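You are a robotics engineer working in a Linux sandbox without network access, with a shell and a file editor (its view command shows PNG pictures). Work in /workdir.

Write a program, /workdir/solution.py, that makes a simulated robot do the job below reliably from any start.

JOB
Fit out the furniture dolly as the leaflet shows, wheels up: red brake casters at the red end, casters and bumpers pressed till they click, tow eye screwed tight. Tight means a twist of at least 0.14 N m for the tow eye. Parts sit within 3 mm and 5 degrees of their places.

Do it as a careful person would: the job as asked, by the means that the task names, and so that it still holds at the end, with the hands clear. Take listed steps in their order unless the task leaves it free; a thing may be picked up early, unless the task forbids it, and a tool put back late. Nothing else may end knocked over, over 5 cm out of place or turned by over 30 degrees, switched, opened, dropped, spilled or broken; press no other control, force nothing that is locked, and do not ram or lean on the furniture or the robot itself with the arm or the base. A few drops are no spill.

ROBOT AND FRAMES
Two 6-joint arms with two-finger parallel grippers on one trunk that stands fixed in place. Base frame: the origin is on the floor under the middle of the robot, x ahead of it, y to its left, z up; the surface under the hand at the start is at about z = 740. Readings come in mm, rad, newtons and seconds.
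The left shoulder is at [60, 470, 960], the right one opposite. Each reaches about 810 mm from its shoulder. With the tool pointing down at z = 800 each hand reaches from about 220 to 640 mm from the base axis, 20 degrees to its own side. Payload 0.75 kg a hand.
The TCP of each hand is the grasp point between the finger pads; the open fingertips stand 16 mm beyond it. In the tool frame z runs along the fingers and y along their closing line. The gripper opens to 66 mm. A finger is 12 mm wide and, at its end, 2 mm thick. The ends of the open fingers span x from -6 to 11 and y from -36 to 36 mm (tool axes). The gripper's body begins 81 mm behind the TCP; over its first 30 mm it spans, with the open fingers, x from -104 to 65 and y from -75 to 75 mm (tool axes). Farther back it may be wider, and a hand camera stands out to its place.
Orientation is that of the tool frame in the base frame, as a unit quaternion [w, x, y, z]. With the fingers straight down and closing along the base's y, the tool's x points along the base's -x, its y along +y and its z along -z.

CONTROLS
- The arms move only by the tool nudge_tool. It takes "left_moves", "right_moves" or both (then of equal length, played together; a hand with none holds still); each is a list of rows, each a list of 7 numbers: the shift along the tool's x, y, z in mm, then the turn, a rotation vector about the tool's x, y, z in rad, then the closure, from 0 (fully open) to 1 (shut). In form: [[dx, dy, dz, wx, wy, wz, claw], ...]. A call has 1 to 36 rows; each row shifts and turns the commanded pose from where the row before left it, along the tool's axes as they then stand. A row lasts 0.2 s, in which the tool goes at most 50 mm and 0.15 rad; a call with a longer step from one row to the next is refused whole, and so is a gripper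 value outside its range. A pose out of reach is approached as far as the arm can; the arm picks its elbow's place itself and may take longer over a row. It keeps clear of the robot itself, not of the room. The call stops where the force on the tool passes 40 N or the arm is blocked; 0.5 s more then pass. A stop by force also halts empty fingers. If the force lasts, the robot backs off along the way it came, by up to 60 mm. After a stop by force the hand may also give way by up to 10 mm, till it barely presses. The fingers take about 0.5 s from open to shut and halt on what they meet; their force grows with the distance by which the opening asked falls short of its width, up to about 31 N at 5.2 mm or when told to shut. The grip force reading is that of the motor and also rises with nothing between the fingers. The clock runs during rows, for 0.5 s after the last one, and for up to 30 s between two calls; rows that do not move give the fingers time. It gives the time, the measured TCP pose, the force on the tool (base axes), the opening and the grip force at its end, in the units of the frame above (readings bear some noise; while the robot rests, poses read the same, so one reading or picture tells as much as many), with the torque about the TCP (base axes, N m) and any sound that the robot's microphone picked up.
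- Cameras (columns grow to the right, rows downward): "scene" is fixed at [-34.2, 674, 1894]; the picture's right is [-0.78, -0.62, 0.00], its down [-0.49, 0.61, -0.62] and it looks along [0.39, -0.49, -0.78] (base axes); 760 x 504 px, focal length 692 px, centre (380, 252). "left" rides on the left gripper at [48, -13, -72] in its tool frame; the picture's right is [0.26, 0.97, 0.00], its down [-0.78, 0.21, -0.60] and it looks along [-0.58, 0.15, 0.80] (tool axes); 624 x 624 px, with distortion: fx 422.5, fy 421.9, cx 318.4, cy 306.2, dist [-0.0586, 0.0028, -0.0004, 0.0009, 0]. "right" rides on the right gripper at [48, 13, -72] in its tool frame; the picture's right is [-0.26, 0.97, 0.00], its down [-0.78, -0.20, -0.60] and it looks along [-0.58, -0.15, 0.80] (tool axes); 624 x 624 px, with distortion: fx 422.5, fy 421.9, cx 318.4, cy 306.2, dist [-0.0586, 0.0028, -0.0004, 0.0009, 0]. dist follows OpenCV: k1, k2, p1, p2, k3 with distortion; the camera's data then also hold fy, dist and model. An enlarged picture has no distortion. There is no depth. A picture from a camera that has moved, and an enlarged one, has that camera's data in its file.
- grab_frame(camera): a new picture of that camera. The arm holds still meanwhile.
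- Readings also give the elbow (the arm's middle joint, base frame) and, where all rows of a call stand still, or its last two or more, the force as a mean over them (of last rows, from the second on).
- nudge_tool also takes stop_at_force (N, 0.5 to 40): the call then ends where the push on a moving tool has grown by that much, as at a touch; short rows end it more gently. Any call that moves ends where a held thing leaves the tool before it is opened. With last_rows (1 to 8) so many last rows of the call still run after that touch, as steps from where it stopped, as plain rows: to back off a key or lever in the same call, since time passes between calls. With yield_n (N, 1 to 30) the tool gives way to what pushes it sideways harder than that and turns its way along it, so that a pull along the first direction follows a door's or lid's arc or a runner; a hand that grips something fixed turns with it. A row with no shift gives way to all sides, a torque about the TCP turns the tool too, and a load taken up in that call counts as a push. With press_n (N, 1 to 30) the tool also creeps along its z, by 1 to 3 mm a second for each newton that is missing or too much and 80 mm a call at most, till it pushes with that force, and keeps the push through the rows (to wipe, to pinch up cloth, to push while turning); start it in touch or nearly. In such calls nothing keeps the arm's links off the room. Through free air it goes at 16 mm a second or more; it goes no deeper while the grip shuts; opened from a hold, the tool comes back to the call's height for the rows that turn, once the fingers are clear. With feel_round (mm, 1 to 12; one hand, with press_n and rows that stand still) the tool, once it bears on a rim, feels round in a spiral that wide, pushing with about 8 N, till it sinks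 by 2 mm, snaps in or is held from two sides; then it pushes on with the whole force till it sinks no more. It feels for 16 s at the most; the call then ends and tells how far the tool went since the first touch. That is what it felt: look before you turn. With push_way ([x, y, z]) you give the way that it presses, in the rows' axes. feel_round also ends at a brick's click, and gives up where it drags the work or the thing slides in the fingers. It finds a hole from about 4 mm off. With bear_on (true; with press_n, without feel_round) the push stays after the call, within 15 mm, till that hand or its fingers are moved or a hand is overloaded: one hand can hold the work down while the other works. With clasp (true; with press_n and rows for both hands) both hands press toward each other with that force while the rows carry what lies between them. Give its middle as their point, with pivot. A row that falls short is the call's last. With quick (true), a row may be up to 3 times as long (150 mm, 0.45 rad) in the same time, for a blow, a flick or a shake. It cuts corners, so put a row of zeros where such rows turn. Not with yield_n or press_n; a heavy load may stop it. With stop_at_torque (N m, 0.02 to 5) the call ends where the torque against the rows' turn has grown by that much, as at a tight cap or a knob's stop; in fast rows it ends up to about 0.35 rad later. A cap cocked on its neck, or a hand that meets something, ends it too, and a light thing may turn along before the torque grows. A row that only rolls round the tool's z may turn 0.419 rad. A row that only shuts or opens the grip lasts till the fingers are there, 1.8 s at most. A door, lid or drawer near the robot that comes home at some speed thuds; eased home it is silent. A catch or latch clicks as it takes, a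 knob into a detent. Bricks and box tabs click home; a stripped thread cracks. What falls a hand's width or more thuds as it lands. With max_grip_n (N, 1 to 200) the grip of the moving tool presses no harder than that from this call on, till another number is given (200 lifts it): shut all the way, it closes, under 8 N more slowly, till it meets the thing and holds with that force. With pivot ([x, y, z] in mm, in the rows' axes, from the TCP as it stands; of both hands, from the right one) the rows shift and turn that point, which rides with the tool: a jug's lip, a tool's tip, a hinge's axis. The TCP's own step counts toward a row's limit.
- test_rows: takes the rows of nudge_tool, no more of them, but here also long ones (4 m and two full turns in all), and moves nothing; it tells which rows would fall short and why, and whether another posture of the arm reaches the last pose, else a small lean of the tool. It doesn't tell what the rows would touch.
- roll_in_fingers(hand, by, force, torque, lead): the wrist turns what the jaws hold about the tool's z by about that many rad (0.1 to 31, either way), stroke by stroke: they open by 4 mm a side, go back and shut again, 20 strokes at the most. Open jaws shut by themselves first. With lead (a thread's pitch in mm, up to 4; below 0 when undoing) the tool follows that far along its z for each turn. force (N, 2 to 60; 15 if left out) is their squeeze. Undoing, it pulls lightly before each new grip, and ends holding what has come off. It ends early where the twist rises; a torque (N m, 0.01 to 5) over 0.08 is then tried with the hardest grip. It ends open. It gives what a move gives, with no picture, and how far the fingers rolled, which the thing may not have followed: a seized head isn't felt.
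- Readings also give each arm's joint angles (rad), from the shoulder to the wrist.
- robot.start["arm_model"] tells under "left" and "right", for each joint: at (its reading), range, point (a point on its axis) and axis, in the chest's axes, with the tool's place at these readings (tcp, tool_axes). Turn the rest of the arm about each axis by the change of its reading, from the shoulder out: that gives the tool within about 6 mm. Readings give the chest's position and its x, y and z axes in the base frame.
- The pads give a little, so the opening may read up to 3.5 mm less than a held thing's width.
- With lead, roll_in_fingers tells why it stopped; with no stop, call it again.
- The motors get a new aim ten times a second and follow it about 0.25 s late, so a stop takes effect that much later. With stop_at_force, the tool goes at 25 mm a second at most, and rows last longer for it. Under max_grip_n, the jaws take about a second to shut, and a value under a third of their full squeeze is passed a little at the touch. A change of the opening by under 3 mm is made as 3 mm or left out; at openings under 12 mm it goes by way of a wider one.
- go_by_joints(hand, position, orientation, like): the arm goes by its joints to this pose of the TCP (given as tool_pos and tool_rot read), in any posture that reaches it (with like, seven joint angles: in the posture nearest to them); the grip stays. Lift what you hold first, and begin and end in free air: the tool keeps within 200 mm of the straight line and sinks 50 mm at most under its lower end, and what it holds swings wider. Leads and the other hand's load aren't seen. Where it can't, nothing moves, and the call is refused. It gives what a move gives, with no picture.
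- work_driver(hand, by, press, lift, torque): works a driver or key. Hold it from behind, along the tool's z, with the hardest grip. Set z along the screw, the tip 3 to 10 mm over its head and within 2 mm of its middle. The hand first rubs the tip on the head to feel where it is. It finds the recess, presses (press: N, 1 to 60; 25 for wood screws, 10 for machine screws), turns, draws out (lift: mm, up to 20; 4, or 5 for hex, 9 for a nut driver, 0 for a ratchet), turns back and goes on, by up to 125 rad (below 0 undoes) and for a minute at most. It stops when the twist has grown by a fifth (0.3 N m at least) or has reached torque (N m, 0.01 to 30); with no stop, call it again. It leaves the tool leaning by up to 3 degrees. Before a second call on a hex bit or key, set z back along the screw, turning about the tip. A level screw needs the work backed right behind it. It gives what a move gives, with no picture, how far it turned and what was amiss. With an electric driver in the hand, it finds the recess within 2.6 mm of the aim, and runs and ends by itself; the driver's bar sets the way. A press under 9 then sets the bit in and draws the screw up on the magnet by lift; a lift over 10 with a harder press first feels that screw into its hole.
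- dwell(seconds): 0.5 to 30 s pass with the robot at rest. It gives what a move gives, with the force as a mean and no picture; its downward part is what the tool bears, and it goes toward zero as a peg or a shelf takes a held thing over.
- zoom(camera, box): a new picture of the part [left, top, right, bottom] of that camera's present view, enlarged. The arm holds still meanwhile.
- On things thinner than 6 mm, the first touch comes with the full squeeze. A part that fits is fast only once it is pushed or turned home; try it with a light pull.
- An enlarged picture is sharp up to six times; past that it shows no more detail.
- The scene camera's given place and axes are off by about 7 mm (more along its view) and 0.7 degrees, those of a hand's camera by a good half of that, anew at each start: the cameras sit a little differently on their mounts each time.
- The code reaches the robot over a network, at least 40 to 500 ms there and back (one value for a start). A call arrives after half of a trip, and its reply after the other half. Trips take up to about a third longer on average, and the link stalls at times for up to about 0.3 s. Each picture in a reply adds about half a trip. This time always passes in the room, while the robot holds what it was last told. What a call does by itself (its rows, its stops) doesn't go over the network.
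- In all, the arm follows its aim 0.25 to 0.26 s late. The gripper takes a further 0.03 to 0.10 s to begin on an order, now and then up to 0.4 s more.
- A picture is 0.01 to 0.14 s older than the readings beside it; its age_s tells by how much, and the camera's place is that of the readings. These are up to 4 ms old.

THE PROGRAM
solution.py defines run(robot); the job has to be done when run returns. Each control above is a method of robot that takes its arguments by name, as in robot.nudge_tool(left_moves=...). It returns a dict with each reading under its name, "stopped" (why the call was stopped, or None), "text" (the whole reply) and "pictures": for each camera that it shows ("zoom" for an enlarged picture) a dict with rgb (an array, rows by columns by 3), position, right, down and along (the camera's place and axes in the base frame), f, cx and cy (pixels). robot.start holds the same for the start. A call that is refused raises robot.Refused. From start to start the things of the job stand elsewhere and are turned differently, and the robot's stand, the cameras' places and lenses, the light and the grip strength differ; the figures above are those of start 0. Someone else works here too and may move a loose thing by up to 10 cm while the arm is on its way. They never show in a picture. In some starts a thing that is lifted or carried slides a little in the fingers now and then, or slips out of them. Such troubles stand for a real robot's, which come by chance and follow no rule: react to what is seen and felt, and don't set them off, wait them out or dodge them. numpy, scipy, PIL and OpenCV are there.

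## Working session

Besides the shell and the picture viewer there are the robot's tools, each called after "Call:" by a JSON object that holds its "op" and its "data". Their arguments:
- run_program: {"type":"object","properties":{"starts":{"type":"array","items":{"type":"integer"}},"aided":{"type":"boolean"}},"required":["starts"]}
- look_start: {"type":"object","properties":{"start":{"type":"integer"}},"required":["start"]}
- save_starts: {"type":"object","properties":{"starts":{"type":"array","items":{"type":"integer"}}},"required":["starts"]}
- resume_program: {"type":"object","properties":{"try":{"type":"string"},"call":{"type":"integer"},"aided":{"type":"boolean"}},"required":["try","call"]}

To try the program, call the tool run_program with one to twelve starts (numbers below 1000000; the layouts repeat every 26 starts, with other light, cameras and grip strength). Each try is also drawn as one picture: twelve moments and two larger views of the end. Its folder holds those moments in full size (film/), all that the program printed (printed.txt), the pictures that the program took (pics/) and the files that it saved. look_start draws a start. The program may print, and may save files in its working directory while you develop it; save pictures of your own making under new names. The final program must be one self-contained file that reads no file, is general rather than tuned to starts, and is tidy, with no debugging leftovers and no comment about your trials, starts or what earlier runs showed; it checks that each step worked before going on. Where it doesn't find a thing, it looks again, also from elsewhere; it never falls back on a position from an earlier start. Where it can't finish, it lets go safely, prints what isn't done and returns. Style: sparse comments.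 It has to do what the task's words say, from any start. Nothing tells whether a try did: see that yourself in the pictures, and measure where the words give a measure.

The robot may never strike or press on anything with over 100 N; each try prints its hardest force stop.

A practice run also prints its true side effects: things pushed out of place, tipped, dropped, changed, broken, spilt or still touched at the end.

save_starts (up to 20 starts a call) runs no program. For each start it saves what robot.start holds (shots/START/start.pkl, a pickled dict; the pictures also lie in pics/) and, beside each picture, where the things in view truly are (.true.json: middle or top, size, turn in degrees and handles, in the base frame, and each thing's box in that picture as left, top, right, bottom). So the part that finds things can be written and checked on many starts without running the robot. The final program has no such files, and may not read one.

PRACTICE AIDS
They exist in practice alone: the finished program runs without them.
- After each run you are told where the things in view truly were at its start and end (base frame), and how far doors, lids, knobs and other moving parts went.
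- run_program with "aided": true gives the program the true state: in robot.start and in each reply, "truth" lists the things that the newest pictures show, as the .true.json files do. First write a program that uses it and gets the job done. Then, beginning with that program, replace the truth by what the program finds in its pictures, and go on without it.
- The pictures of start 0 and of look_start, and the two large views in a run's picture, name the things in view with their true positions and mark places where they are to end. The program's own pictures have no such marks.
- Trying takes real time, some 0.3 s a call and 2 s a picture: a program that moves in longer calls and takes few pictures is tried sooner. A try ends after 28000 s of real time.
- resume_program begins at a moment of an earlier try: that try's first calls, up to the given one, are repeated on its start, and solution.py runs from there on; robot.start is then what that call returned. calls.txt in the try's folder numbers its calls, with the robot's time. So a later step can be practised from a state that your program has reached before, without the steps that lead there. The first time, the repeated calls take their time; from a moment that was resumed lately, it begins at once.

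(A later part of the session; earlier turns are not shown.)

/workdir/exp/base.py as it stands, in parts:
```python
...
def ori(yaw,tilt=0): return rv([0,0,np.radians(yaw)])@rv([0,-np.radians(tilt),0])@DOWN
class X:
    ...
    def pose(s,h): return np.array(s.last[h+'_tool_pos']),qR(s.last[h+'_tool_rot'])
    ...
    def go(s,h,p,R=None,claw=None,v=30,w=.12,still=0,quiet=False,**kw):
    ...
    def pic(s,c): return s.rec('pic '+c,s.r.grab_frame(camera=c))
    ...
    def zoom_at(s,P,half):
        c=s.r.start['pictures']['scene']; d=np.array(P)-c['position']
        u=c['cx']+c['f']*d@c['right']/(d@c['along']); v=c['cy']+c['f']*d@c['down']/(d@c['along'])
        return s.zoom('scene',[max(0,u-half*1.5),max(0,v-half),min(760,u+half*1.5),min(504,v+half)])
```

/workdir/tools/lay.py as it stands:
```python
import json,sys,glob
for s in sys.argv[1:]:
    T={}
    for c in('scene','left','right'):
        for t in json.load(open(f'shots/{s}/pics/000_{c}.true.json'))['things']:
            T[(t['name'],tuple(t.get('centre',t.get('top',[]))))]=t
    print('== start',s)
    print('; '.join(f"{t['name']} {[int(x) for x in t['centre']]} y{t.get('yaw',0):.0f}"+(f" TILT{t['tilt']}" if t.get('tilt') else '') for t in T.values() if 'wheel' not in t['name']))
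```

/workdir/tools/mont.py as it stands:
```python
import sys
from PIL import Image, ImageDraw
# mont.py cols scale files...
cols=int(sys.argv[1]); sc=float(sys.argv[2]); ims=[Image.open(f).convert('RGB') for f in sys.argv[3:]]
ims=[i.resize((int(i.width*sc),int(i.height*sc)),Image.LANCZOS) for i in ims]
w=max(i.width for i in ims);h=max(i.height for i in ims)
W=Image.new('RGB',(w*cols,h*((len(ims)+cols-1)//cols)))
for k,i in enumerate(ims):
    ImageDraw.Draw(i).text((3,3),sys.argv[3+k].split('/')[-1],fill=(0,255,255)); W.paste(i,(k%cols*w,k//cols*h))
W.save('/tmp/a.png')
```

View /tmp/a.png

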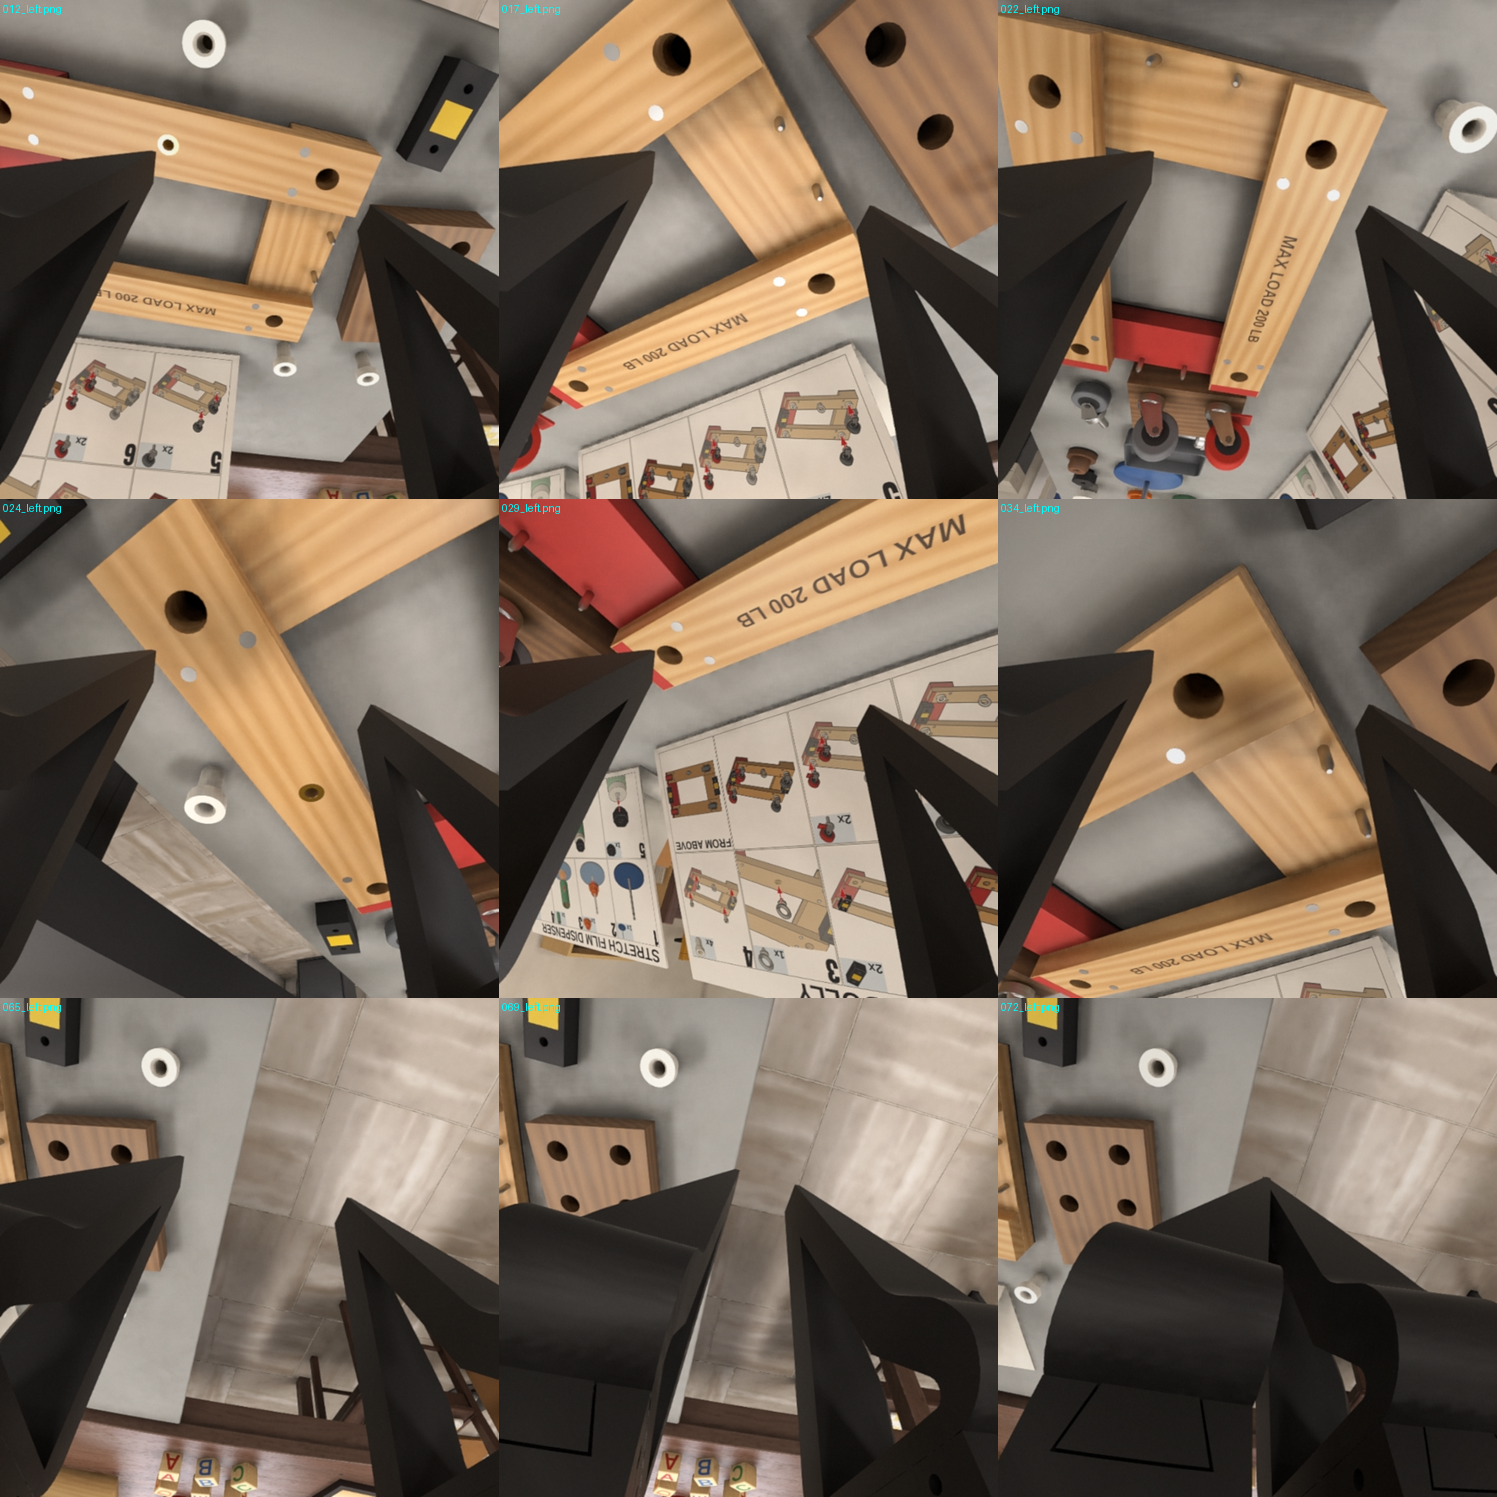

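```bash
cd /workdir; cat > tools/cv.py <<'E'
import json,numpy as np,cv2
from scipy.spatial.transform import Rotation as Rot
from scipy.optimize import least_squares
np.set_printoptions(precision=2,suppress=True,linewidth=200)
rv=lambda v:Rot.from_rotvec(v).as_matrix()
log=lambda R:Rot.from_matrix(R).as_rotvec()
class Cam:
    def __init__(s,path):
        j=json.load(open(path+'.json')); s.j=j; s.img=cv2.imread(path+'.png')
        s.p=np.array(j['position'],float); R=np.array([j['right'],j['down'],j['along']]).T
        u,_,v=np.linalg.svd(R); s.R=u@v
        s.K=np.array([[j['f'],0,j['cx']],[0,j.get('fy',j['f']),j['cy']],[0,0,1.]]); s.d=np.array(j.get('dist',[0]*5),float)
    def proj(s,P,R=None,p=None):
        R=s.R if R is None else R; p=s.p if p is None else p
        Q=(np.array(P,float).reshape(-1,3)-p)@R
        x=Q[:,0]/Q[:,2];y=Q[:,1]/Q[:,2];r=x*x+y*y;k1,k2,p1,p2,_=s.d;g=1+k1*r+k2*r*r
        return np.c_[(x*g+2*p1*x*y+p2*(r+2*x*x))*s.K[0,0]+s.K[0,2],(y*g+p1*(r+2*y*y)+2*p2*x*y)*s.K[1,1]+s.K[1,2]]
    def ray(s,uv):
        n=cv2.undistortPoints(np.array(uv,float).reshape(-1,1,2),s.K,s.d).reshape(-1,2)
        return np.c_[n,np.ones(len(n))]@s.R.T
    def onz(s,uv,z):
        r=s.ray(uv); return s.p+r*((z-s.p[2])/r[:,2])[:,None]
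    def pnp(s,P,uv):
        f=lambda x:(s.proj(P,rv(x[:3])@s.R,s.p+x[3:])-uv).ravel()
        r=least_squares(f,np.zeros(6),x_scale=[.01]*3+[1]*3); s.R=rv(r.x[:3])@s.R; s.p=s.p+r.x[3:]; return r
E
cat > /tmp/t.py <<'E'
import sys; sys.path.insert(0,'/workdir/tools')
from cv import *
c=Cam('runs/003_start12/pics/005_zoom')
a=np.radians(-89);Rf=rv([0,0,a]);o=np.array([458,9,0.])
loc=lambda uv,z:(c.onz(uv,z)-o)@Rf
print('corners',loc([[188,83],[267,73],[424,53],[501,44],[258,483],[353,468],[544,437],[636,421]],780))
print('holes',loc([[234,114],[474,83],[296,423],[574,381],[263,256]],780))
print('screws',loc([[213,143],[265,136],[458,110],[507,104],[260,393],[318,384],[536,352],[591,344]],780))
print('red',loc([[256,463],[349,449],[541,419],[631,405]],780))
print('pinbase',loc([[314,95],[381,87],[406,466],[487,453]],760))
print('cross',loc([[275,91],[423,73],[288,166],[444,146],[338,384],[511,361]],760))
E
python3 /tmp/t.py
```

```text
corners [[-155.18 -102.99  780.  ]
 [-155.14  -48.25  780.  ]
 [-155.18   62.4   780.  ]
 [-154.41  117.38  780.  ]
 [ 164.9  -105.59  780.  ]
 [ 164.79  -51.37  780.  ]
 [ 164.02   60.07  780.  ]
 [ 162.95  115.12  780.  ]]
holes [[-120.52  -76.38  780.  ]
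 [-120.39   89.53  780.  ]
 [ 129.48  -77.8   780.  ]
 [ 129.71   87.78  780.  ]
 [   4.15  -76.78  780.  ]]
screws [[-96.68 -94.01 780.  ]
 [-96.82 -59.11 780.  ]
 [-97.37  72.73 780.  ]
 [-96.97 106.66 780.  ]
 [105.31 -94.9  780.  ]
 [105.09 -60.44 780.  ]
 [105.54  71.38 780.  ]
 [105.71 105.27 780.  ]]
red [[ 151.84 -104.64  780.  ]
 [ 152.09  -51.17  780.  ]
 [ 151.89   61.65  780.  ]
 [ 151.84  115.61  780.  ]]
pinbase [[-148.    -16.65  760.  ]
 [-147.37   30.91  760.  ]
 [ 157.02  -18.15  760.  ]
 [ 156.81   30.13  760.  ]]
cross [[-156.69  -42.76  760.  ]
 [-155.7    62.93  760.  ]
 [ -85.52  -45.77  760.  ]
 [ -84.72   61.39  760.  ]
 [  93.79  -46.06  760.  ]
 [  95.91   60.59  760.  ]]
```

```bash
cd /workdir
cat > /tmp/t.py <<'E'
import sys; sys.path.insert(0,'/workdir/tools')
from cv import *
import pickle
np.set_printoptions(precision=1,suppress=True,linewidth=200)
L=pickle.load(open('runs/003_start12/log.pkl','rb'))
M=L[0]['arm_model']
def fk(m,q):
    R=np.array(m['tool_axes']).T;p=np.array(m['tcp'])
    for j in range(6,-1,-1):
        a=np.array(m['axis'][j]);
        if not a.any(): continue
        Q=rv(a/np.linalg.norm(a)*(q[j]-m['at'][j])); o=np.array(m['point'][j]); R=Q@R;p=o+Q@(p-o)
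    return p+[0,0,960],R
def ik(m,p,R,q0):
    def f(q):
        a,A=fk(m,np.insert(q,2,0)); return np.r_[a-p,200*log(A@R.T)]
    return np.insert(least_squares(f,np.delete(q0,2)).x,2,0)
qR=lambda q:Rot.from_quat([q[1],q[2],q[3],q[0]]).as_matrix()
h='left';prev=None
for d in L:
    if d['tag']!='go': continue
    q=np.array(d[h+'_joint angles']);qc=ik(M[h],*d['cmd'][h],q)
    a,A=fk(M[h],q)
    if prev is not None and np.abs(qc-prev).max()>1e-5:
        print('dq',np.delete(qc-prev,2)*1000,'e',np.delete(q-qc,2)*1000,'fkerr',a-d[h+'_tool_pos'],'r %.0f'%np.hypot(a[0]-60,a[1]-470))
    prev=qc
for h in M:
    print(h,fk(M[h],np.zeros(7)))
E
python3 /tmp/t.py
```

```text
dq [ 734.6  734.2 -800.6    0.5   66.1  734.6] e [-0.4 -8.5  4.  -0.7  0.5  2.5] fkerr [ 0.3  0.1 -0.2] r 490
dq [-209.3  147.8 -242.2  122.4  218.9 -208.9] e [ 2.9 -7.3  7.2  0.8 -3.4 -0.6] fkerr [-0.3 -0.2 -0.5] r 502
dq [ -65.9 -112.2  353.8 -123.2 -365.6 -851.6] e [ 3.8 35.  -8.5  2.   4.2  7. ] fkerr [0.1 0.3 0.3] r 488
dq [   0.1   -0.1    0.2   -0.6   -0.4 -785.2] e [ 2.7 31.1 -1.7  0.6 -0.4  3.2] fkerr [ 0.1  0.2 -0.5] r 488
dq [ -84.3  214.5 -380.    -0.   165.5  -84.4] e [  3.  -10.4   6.3   0.6  -1.9   3.5] fkerr [ 0.2 -0.4  0.8] r 544
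dq [ 198.8 -134.4  345.8   -0.2 -211.8 -586.4] e [ -0.8  35.  -12.5  -1.2   9.    4.9] fkerr [-0.3  0.   0.2] r 501
dq [  51.9 -133.9  258.7 -169.5 -344.1 2153.2] e [-1.8 30.9 -6.2  2.3  6.  -3.3] fkerr [-0.2  0.2 -0. ] r 500
dq [ -56.4  356.4 -705.4  151.5  133.  -580.6] e [ 2.6 -9.6  4.2  2.8  2.1  3.3] fkerr [ 0.1 -0.3  0.6] r 643
dq [ 194.5  -27.1   89.1   19.7  373.  1758.7] e [ -3.9  22.5 -17.9  -2.8   4.1  -8.4] fkerr [-0.   0.  -0.4] r 554
dq [ -232.4  -287.9   671.5    -0.8  -382.6 -1803.1] e [-1.5 31.5 -5.4 -0.1 -0.3  0.7] fkerr [-0.1  0.2  0. ] r 450
dq [-1.6  2.  -3.5 -0.   1.6 -1.6] e [ 0.  27.5  0.1 -0.1 -1.9  2.3] fkerr [-0.2  0.3  0.2] r 450
dq [-1.6  2.  -3.5 -0.   1.6 -1.6] e [ 1.6 25.5  3.6 -0.1 -3.5  1.8] fkerr [-0.2  0.3 -0. ] r 450
dq [-1.6  2.  -3.6 -0.   1.6 -1.5] e [ 3.2 23.5  7.2 -0.1 -3.   2.4] fkerr [-0.3  0.1 -0.3] r 449
dq [-1.5  2.  -3.6 -0.   1.6 -1.5] e [ 2.7 20.5  6.8 -0.  -4.6  1.9] fkerr [-0.  -0.3  0.5] r 451
dq [-1.5  2.  -3.6 -0.   1.6 -1.5] e [ 2.2 18.5  8.3 -0.  -5.2  3.4] fkerr [0.4 0.2 0.1] r 452
dq [-1.5  2.  -3.6 -0.   1.6 -1.5] e [ 3.8 16.5 10.9 -0.  -4.8  3. ] fkerr [-0.2  0.4 -0.4] r 452
dq [ 1.5 -2.   3.6  0.  -1.6  1.5] e [ 2.2 18.5  5.3 -0.  -3.2  1.4] fkerr [-0.   0.1 -0.3] r 452
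dq [ 1.5 -2.   3.6  0.  -1.6  1.5] e [ 0.7 20.5  1.8 -0.  -1.6 -0.1] fkerr [-0.2  0.3 -0.7] r 452
dq [ 1.5 -2.   3.6  0.  -1.6  1.5] e [-0.8 22.5 -3.8 -0.1 -0.   0.4] fkerr [ 0.5  0.2 -0.4] r 453
dq [ 1.6 -2.   3.6  0.  -1.6  1.5] e [-0.4 22.5 -7.4 -0.1  1.5  0.8] fkerr [ 0.6 -0.4  0.3] r 453
dq [ 1.6 -2.   3.5  0.  -1.6  1.6] e [ 1.  24.5 -8.9 -0.1  3.1  0.3] fkerr [-0.2  0.  -0.1] r 453
dq [ 1.6 -2.   3.5  0.  -1.6  1.6] e [-0.5 26.5 -9.4 -0.1  4.7 -1.3] fkerr [ 0.1 -0.1  0.1] r 451
dq [ 0.  -3.5 -1.6 -0.   5.1  0. ] e [-0.5 30.  -5.9 -0.1 -0.4 -1.3] fkerr [-0.2  0.3 -0.4] r 451
dq [ 0.  -3.5 -1.6 -0.   5.1  0. ] e [-0.5 31.5 -4.3 -0.1 -3.6 -1.3] fkerr [ 0.3 -0.2  0.3] r 451
dq [ 0.  -3.5 -1.6 -0.   5.1  0. ] e [-0.5 32.  -2.6 -0.1 -3.7 -1.3] fkerr [ 0.4  0.  -0.2] r 450
dq [ 0.  -3.5 -1.7 -0.   5.2  0. ] e [-0.5 35.5 -0.9 -0.1 -1.9 -1.3] fkerr [ 0.   0.2 -0.4] r 449
dq [ 0.  -3.4 -1.7 -0.   5.2  0. ] e [-0.5 31.9  0.8 -0.1 -5.  -1.3] fkerr [ 0.   0.2 -0. ] r 449
dq [-0.   3.4  1.7  0.  -5.2 -0. ] e [-0.5 28.5 -0.9 -0.1  2.1 -1.3] fkerr [-0.3  0.5 -0.3] r 449
dq [-0.   3.5  1.7  0.  -5.2 -0. ] e [-0.5 25.  -2.6 -0.1  5.3 -1.3] fkerr [ 0.1  0.3 -0.6] r 449
dq [-0.   3.5  1.6  0.  -5.1 -0. ] e [-0.5 21.5 -4.3 -0.1  6.4 -1.3] fkerr [-0.   0.4 -0.7] r 450
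dq [-0.   3.5  1.6  0.  -5.1 -0. ] e [-0.5 16.  -5.9 -0.1  8.6 -1.3] fkerr [ 0.1  0.3 -0. ] r 451
dq [-531.7 -753.7  410.7    0.2  342.9  253.6] e [ -0.8  17.7   7.4  11.8 -11.4  -6.9] fkerr [0.2 0.4 0.2] r 280
left (array([ 119.6,  470.1, 1759.7]), array([[ 1.,  0., -0.],
       [-0.,  1.,  0.],
       [ 0., -0.,  1.]]))
right (array([ 119.6, -470. , 1759.8]), array([[ 1., -0., -0.],
       [ 0.,  1.,  0.],
       [ 0., -0.,  1.]]))
```

```bash
cd /workdir; mkdir -p src; cat > src/a_geom.py <<'E'
import itertools
import math

import cv2
import numpy as np
from scipy import ndimage
from scipy.spatial.transform import Rotation

HANDS = ("left", "right")
TABLE = 740.0
EX, EY, EZ = np.eye(3)
DEG = math.pi / 180


# ---------------------------------------------------------------- geometry

def vec(*values):
    return np.array(values, float)


def norm(v):
    return float(np.linalg.norm(v))


def unit(v):
    v = np.asarray(v, float)
    return v / np.maximum(np.linalg.norm(v, axis=-1, keepdims=True), 1e-12)


def wrap(angle):
    return (angle + math.pi) % (2 * math.pi) - math.pi


def turn(v):
    return cv2.Rodrigues(np.asarray(v, float).reshape(3, 1))[0]


def rotvec(R):
    return Rotation.from_matrix(R).as_rotvec()


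def heading(v):
    return math.atan2(v[1], v[0])


def swing(a, b):
    """The shortest rotation that takes direction a to direction b."""
    axis = np.cross(a, b)
    return turn(unit(axis) * math.atan2(norm(axis), np.dot(a, b)))


class Pose:
    def __init__(self, p=(0, 0, 0), R=None):
        self.p = np.array(p, float)
        self.R = np.eye(3) if R is None else np.array(R, float)

    def __matmul__(self, other):
        if isinstance(other, Pose):
            return Pose(self.p + self.R @ other.p, self.R @ other.R)
        return np.asarray(other, float) @ self.R.T + self.p

    def inv(self):
        return Pose(-self.R.T @ self.p, self.R.T)

    def moved(self, shift):
        return Pose(self.p + shift, self.R)

    def turned(self, R, about=None):
        about = self.p if about is None else about
        return Pose(about + R @ (self.p - about), R @ self.R)

    def toward(self, other, share):
        step = turn(rotvec(other.R @ self.R.T) * share)
        return Pose(self.p + share * (other.p - self.p), step @ self.R)

    @property
    def yaw(self):
        return heading(self.R[:, 0])


def flat(x, y, yaw=0.0, z=TABLE):
    return Pose((x, y, z), turn(EZ * yaw))


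class Picture:
    """A camera picture with its lens and the camera's pose as given."""

    def __init__(self, data):
        self.rgb = np.asarray(data["rgb"])[..., :3].astype(np.float32)
        u, _, v = np.linalg.svd(np.array([data["right"], data["down"], data["along"]], float).T)
        self.given = Pose(data["position"], u @ v)
        self.pose = self.given
        self.f = vec(data["f"], data.get("fy", data["f"]))
        self.centre = vec(data["cx"], data["cy"]) - 0.5
        self.dist = np.array(data.get("dist", np.zeros(5)), float)
        self.size = vec(self.rgb.shape[1], self.rgb.shape[0])
        self.hidden = np.zeros(self.rgb.shape[:2], bool)
        self.blurs = {}

    def pixels(self, points):
        """Pixels of points given in the camera's own axes."""
        depth = np.maximum(points[..., 2], 1.0)
        x, y = np.clip(points[..., 0] / depth, -2, 2), np.clip(points[..., 1] / depth, -2, 2)
        r = np.minimum(x * x + y * y, 2.5)
        k1, k2, p1, p2, k3 = self.dist
        gain = 1 + r * (k1 + r * (k2 + r * k3))
        xy = np.stack([x * gain + 2 * p1 * x * y + p2 * (r + 2 * x * x),
                       y * gain + 2 * p2 * x * y + p1 * (r + 2 * y * y)], -1)
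        return xy * self.f + self.centre

    def project(self, points):
        return self.pixels(self.pose.inv() @ points)

    def rays(self, pixels):
        """Directions of pixels in the camera's own axes."""
        want = np.asarray(pixels, float)
        ray = np.concatenate([(want - self.centre) / self.f, np.ones(want.shape[:-1] + (1,))], -1)
        for _ in range(4 if self.dist.any() else 0):
            ray[..., :2] += (want - self.pixels(ray)) / self.f
        return ray

    def on_level(self, pixels, z):
        ray = self.rays(pixels) @ self.pose.R.T
        return self.pose.p + ray * ((z - self.pose.p[2]) / np.minimum(ray[..., 2:], -1e-3))

    def shows(self, pixels, margin=3):
        inside = np.all((pixels >= margin) & (pixels <= self.size - 1 - margin), -1)
        at = np.clip(np.rint(pixels), 0, self.size - 1).astype(int)
        return inside & ~self.hidden[at[..., 1], at[..., 0]]

    def blurred(self, sigma):
        if sigma not in self.blurs:
            self.blurs[sigma] = cv2.GaussianBlur(self.rgb, (0, 0), sigma)
        return self.blurs[sigma]

    def colours(self, pixels, sigma=0.7):
        return sample(self.blurred(sigma), pixels)


def sample(image, pixels):
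    at = np.asarray(pixels, np.float32)
    count = at.size // 2
    grid = np.zeros((-(-max(count, 1) // 512) * 512, 2), np.float32)
    grid[:count] = at.reshape(-1, 2)
    out = cv2.remap(image, grid.reshape(-1, 512, 2), None, cv2.INTER_LINEAR, borderMode=cv2.BORDER_REPLICATE)
    return out.reshape((-1,) + image.shape[2:])[:count].reshape(at.shape[:-1] + image.shape[2:])
E
cat > exp/views.py <<'E'
def run(robot):
    x=X(robot)
    T=robot.start['truth']
    x.go('left',[330,400,1000],ori(0)); x.go('right',[330,-450,1000],ori(0))
    def look(h,P,views):
        for dz,yaw,t,back in views:
            R=ori(yaw,t); p=np.array(P)+[0,0,dz]+rv([0,0,np.radians(yaw)])@[back,0,0]
            x.go(h,[*p[:2],max(p[2],900)],R,quiet=True); x.go(h,p,R,still=2); x.pic(h)
    look('left',[331,312,778],[(60,0,0,0),(45,0,10,-50),(45,-90,0,-60),(25,-45,0,0)])
    look('left',[309,214,766],[(60,0,0,0),(50,-90,0,-60),(50,-45,0,-60),(25,0,0,0)])
    look('left',[526,272,814],[(50,0,0,0),(40,0,10,-70),(40,-80,0,-70),(40,-45,10,-70),(25,10,0,0)])
    x.go('left',[330,400,1000],ori(0))
    look('right',[371,-290,770],[(90,0,0,0),(60,0,-20,30),(60,90,0,-40),(60,-90,0,-40),(60,0,0,-50)])
    look('right',[531,-322,770],[(110,0,0,0),(80,0,-20,30),(80,90,0,-50),(80,-45,0,-40)])
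    look('right',[460,-202,842],[(50,0,0,0),(40,90,10,-80),(30,0,10,-80),(30,45,10,-80)])
    look('right',[546,-196,842],[(50,0,0,0),(40,90,10,-80),(30,60,10,-80),(30,-60,10,-80)])
    x.go('right',[300,-650,1000],ori(0))
    x.zoom_at([371,-307,756],42)
    x.zoom_at([531,-322,756],42)
    x.zoom_at([500,-200,790],42)
    x.zoom_at([526,272,790],42)
E
cat exp/base.py exp/views.py > solution.py
```

```text
(no output)
```

Call:
{"op": "run_program", "data": {"starts": [12], "aided": true}}

```text
start 12: the program ran to its end; ended at 168 s after 98 calls; force stops 0; side effects: none; picture: runs/004_start12/film.png
truly, at the start (base frame, mm): dolly frame middle [458.0, 9.0, 760.0], turned -89.0 degrees; caster bushing middle [617.0, 281.0, 759.0], turned 86.0 degrees; caster bushing middle [304.0, 23.0, 759.0], turned 29.0 degrees; caster bushing middle [621.0, 172.0, 759.0], turned 42.0 degrees; caster bushing middle [331.0, 312.0, 759.0], turned 151.0 degrees; plain caster middle [456.0, -202.0, 784.0], turned 4.0 degrees; plain caster middle [371.0, -307.0, 756.0], turned 25.0 degrees; brake caster middle [546.0, -196.0, 784.0], turned 4.0 degrees; brake caster middle [531.0, -322.0, 754.0], turned 82.0 degrees; end bumper middle [309.0, 214.0, 753.0], turned -92.0 degrees; end bumper middle [301.0, -229.0, 753.0], turned -11.0 degrees; tow eye middle [526.0, 272.0, 789.0], turned -80.0 degrees; caster wheel middle [468.0, -201.0, 817.0], turned to 0.0 degrees (shut 0.0, open 360.0); caster wheel middle [368.0, -272.0, 753.0], turned to 7.0 degrees (shut 0.0, open 360.0); bushing block middle [472.0, 263.0, 757.0], turned -80.0 degrees; caster wheel middle [548.0, -196.0, 817.0], turned to 0.0 degrees (shut 0.0, open 360.0)
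truly, at the end (base frame, mm): dolly frame middle [458.0, 9.0, 760.0], turned -89.0 degrees; caster bushing middle [617.0, 281.0, 759.0], turned 86.0 degrees; caster bushing middle [304.0, 23.0, 759.0], turned 29.0 degrees; caster bushing middle [621.0, 172.0, 759.0], turned 42.0 degrees; caster bushing middle [331.0, 312.0, 759.0], turned 151.0 degrees; plain caster middle [456.0, -202.0, 784.0], turned 4.0 degrees; plain caster middle [371.0, -307.0, 756.0], turned 25.0 degrees; brake caster middle [546.0, -196.0, 784.0], turned 4.0 degrees; brake caster middle [531.0, -322.0, 754.0], turned 82.0 degrees; end bumper middle [309.0, 214.0, 753.0], turned -92.0 degrees; end bumper middle [301.0, -229.0, 753.0], turned -11.0 degrees; tow eye middle [526.0, 272.0, 789.0], turned -80.0 degrees; tension knob middle [330.0, -620.0, 752.0], turned 90.0 degrees; top hub middle [330.0, -710.0, 756.0], turned 90.0 degrees; worn brake middle [330.0, -525.0, 756.0], turned 90.0 degrees; new brake middle [440.0, -710.0, 756.0], turned 90.0 degrees
truly, parts that move: caster wheel turns from 0 (shut) to 360 (open) degrees: 0 at the start, 0 to 0 on the way, 0 at the end; caster wheel turns from 0 (shut) to 360 (open) degrees: 7 at the start, 7 to 7 on the way, 7 at the end; caster wheel turns from 0 (shut) to 360 (open) degrees: 0 at the start, 0 to 0 on the way, 0 at the end; caster wheel turns from 0 (shut) to 360 (open) degrees: 7 at the start, 7 to 7 on the way, 7 at the end; caster wheel turns from 0 (shut) to 360 (open) degrees: -0 at the start, -0 to -0 on the way, -0 at the end
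-1.5, 4.1] w 66.0 None []
left t 52.7 cmd [456. 272. 854.] err [-0.1 -4.   5.2] [-0.8 -0.3  0.2] F [0.2, -0.4, 4.5] w 66.0 None []
left t 58.0 cmd [513.8 340.9 854. ] err [-0.1 -2.4  6.3] [-0.9 -0.4  0.1] F [2.6, -0.9, 3.8] w 66.0 None []
left t 62.3 cmd [476.5 321.5 854. ] err [ 1.4 -1.   7.4] [-0.7 -0.6  0.1] F [2.3, -0.3, 3.7] w 66.0 None []
left t 67.4 cmd [526. 272. 839.] err [ 2.3 -2.   6.8] [-0.9 -0.4  0.1] F [2.2, -1.3, 3.7] w 66.0 None []
left t 70.8 cmd [ 330.  400. 1000.] err [ 2.4 -3.7 -2.5] [-0.6  0.3  0.1] F [8.9, -3.2, 0.6] w 66.0 None []
right t 75.0 cmd [ 371. -290.  860.] err [1.1 4.4 5.7] [ 0.8 -0.5 -0.1] F [1.8, -0.4, 4.3] w 66.0 None []
right t 78.8 cmd [ 401. -290.  830.] err [2.5 3.9 6.3] [ 0.7 -0.5  0.1] F [1.7, 1.4, 3.3] w 66.0 None []
right t 84.8 cmd [ 371. -330.  830.] err [2.3 3.2 5.8] [ 0.8 -0.3  0. ] F [0.9, 1.8, 3.4] w 66.0 None []
right t 93.3 cmd [ 371. -250.  830.] err [1.9 2.4 7. ] [ 0.9 -0.6 -0. ] F [2.1, 0.6, 4.3] w 66.0 None []
right t 99.4 cmd [ 321. -290.  830.] err [2.6 4.  6.6] [ 0.9 -0.5  0.1] F [0.7, 0.3, 5.3] w 66.0 None []
right t 103.9 cmd [ 531. -322.  880.] err [0.7 4.2 5. ] [ 0.8 -0.2  0. ] F [2.2, 0.0, 4.4] w 66.0 None []
right t 107.6 cmd [ 561. -322.  850.] err [ -3.    2.9 -11.8] [ 0.3  1.8 -0.2] F [17.8, 5.2, -0.8] w 66.0 None []
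right t 113.4 cmd [ 531. -372.  850.] err [1.6 3.7 5.9] [ 0.8 -0.2  0. ] F [1.7, 0.9, 3.5] w 66.0 None []
right t 120.4 cmd [ 502.7 -293.7  850. ] err [1.6 1.7 6.2] [ 0.9 -0.1 -0. ] F [2.0, -0.7, 4.3] w 66.0 None []
right t 124.6 cmd [ 460. -202.  892.] err [-1.9  1.1 -7.5] [-0.1  1.1 -0.2] F [9.5, 6.5, -0.2] w 66.0 None []
right t 130.3 cmd [ 460. -282.  882.] err [-0.7  2.7  1.8] [0.5 0.1 0. ] F [4.1, 1.5, 2.2] w 66.0 None []
right t 136.0 cmd [ 380. -202.  872.] err [0.3 2.7 8.7] [ 0.9 -0.2  0.1] F [1.3, 0.5, 4.1] w 66.0 None []
right t 140.2 cmd [ 403.4 -258.6  872. ] err [0.3 2.4 6.3] [ 0.7 -0.2 -0.1] F [0.6, 1.0, 2.8] w 66.0 None []
right t 144.3 cmd [ 546. -196.  892.] err [-0.2  1.8  5.9] [ 0.7 -0.1  0.5] F [1.6, 1.3, 2.9] w 66.0 None []
right t 149.8 cmd [ 546. -276.  882.] err [-0.5  2.8 -6. ] [0.4 1.1 0. ] F [10.2, 3.3, 0.6] w 66.0 None []
right t 153.5 cmd [ 506.  -265.3  872. ] err [0.1 1.5 4.4] [ 0.5 -0.  -0.1] F [2.8, 0.8, 2.9] w 66.0 None []
right t 160.0 cmd [ 506.  -126.7  872. ] err [0.4 0.4 5.4] [ 0.4 -0.1  0. ] F [-4.8, -4.5, 1.0] w 66.0 None []
right t 165.3 cmd [ 300. -650. 1000.] err [-3.5  3.8 -2.3] [ 1.1 -0.2 -0.2] F [-5.3, 4.5, -3.2] w 66.0 None []
```

```bash
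cd /workdir; P=runs/004_start12/pics; ls $P/*.png | xargs -n1 basename | tr '\n' ' '; python3 tools/mont.py 4 0.62 $(ls $P/*_left.png | tail -n +2 | head -13 | sed -n '1,7p;9,13p')
```

```text
000_left.png 000_right.png 000_scene.png 006_left.png 010_left.png 014_left.png 018_left.png 021_left.png 025_left.png 029_left.png 032_left.png 036_left.png 040_left.png 044_left.png 048_left.png 052_left.png 057_right.png 061_right.png 065_right.png 069_right.png 073_right.png 077_right.png 080_right.png 084_right.png 088_right.png 091_right.png 095_right.png 099_right.png 102_right.png 106_right.png 109_right.png 113_right.png 116_right.png 119_zoom.png 120_zoom.png 121_zoom.png 122_zoom.png 
```

View /tmp/a.png

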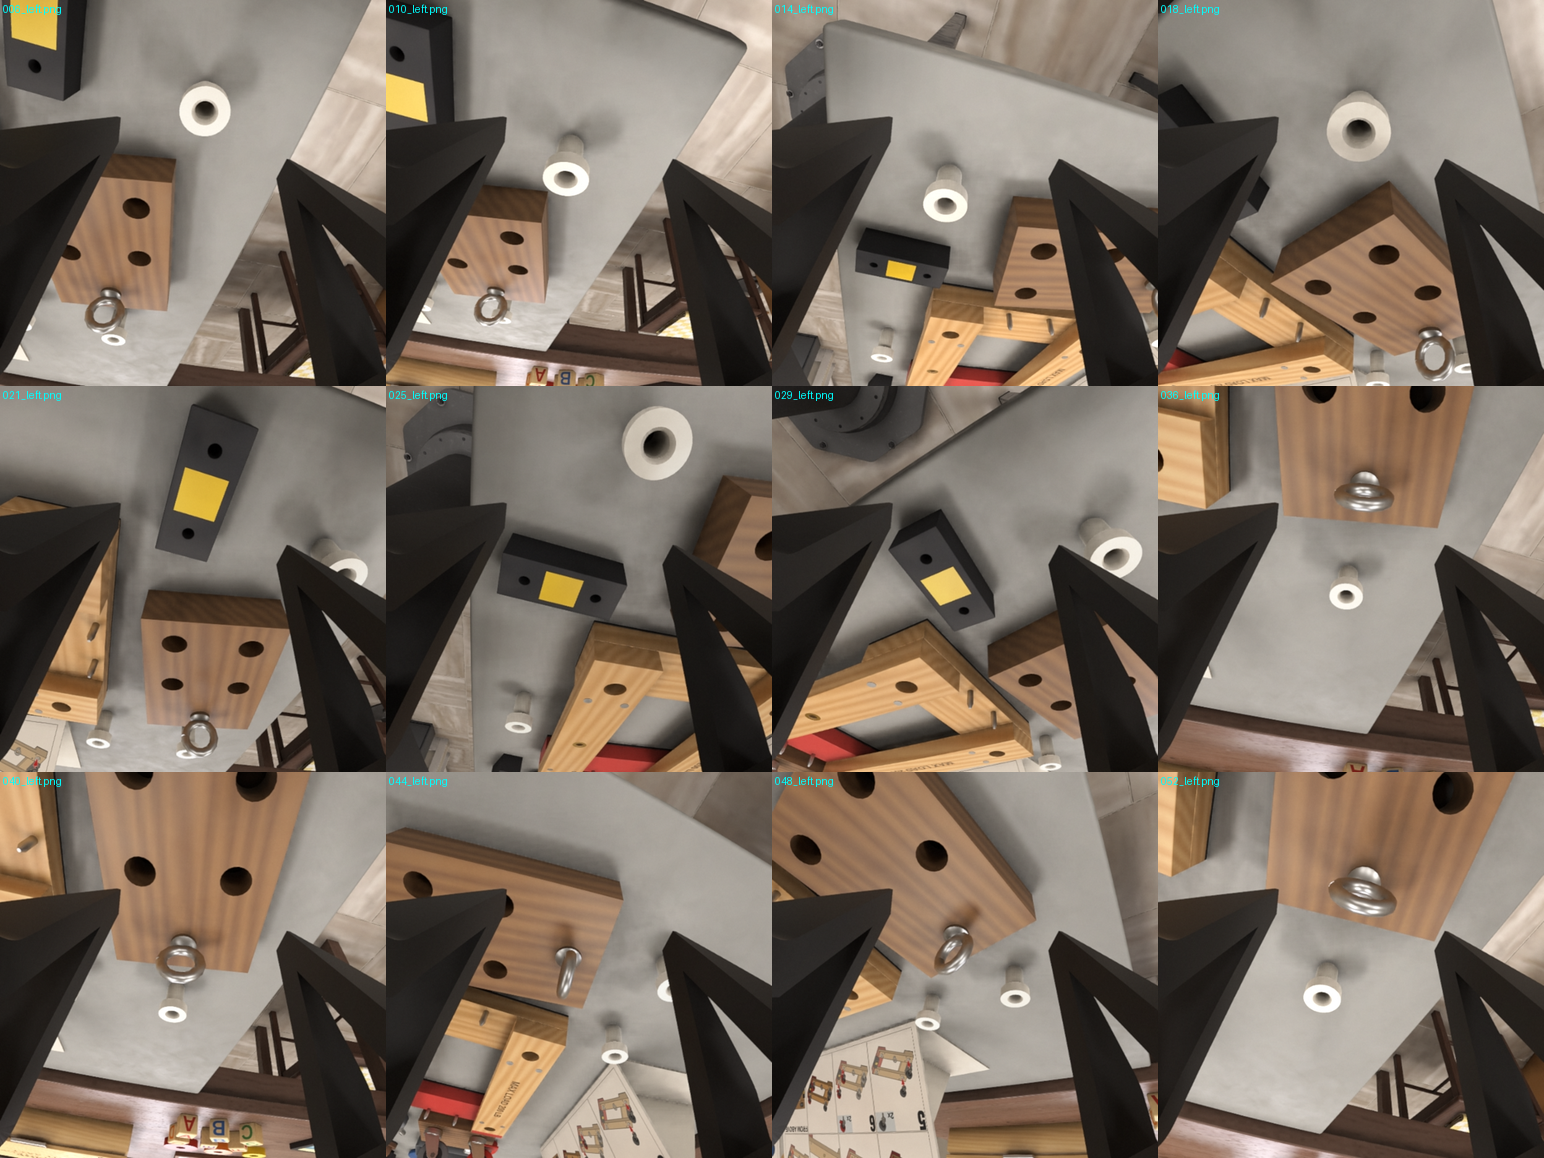

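```bash
cd /workdir; P=runs/004_start12/pics; python3 tools/mont.py 4 0.62 $P/{057,061,065,069,077,084,091,095,099,106,109,113}_right.png; cp /tmp/a.png /tmp/b.png;  python3 tools/mont.py 2 1 $P/{119,120,121,122}_zoom.png
```

```text
(no output)
```

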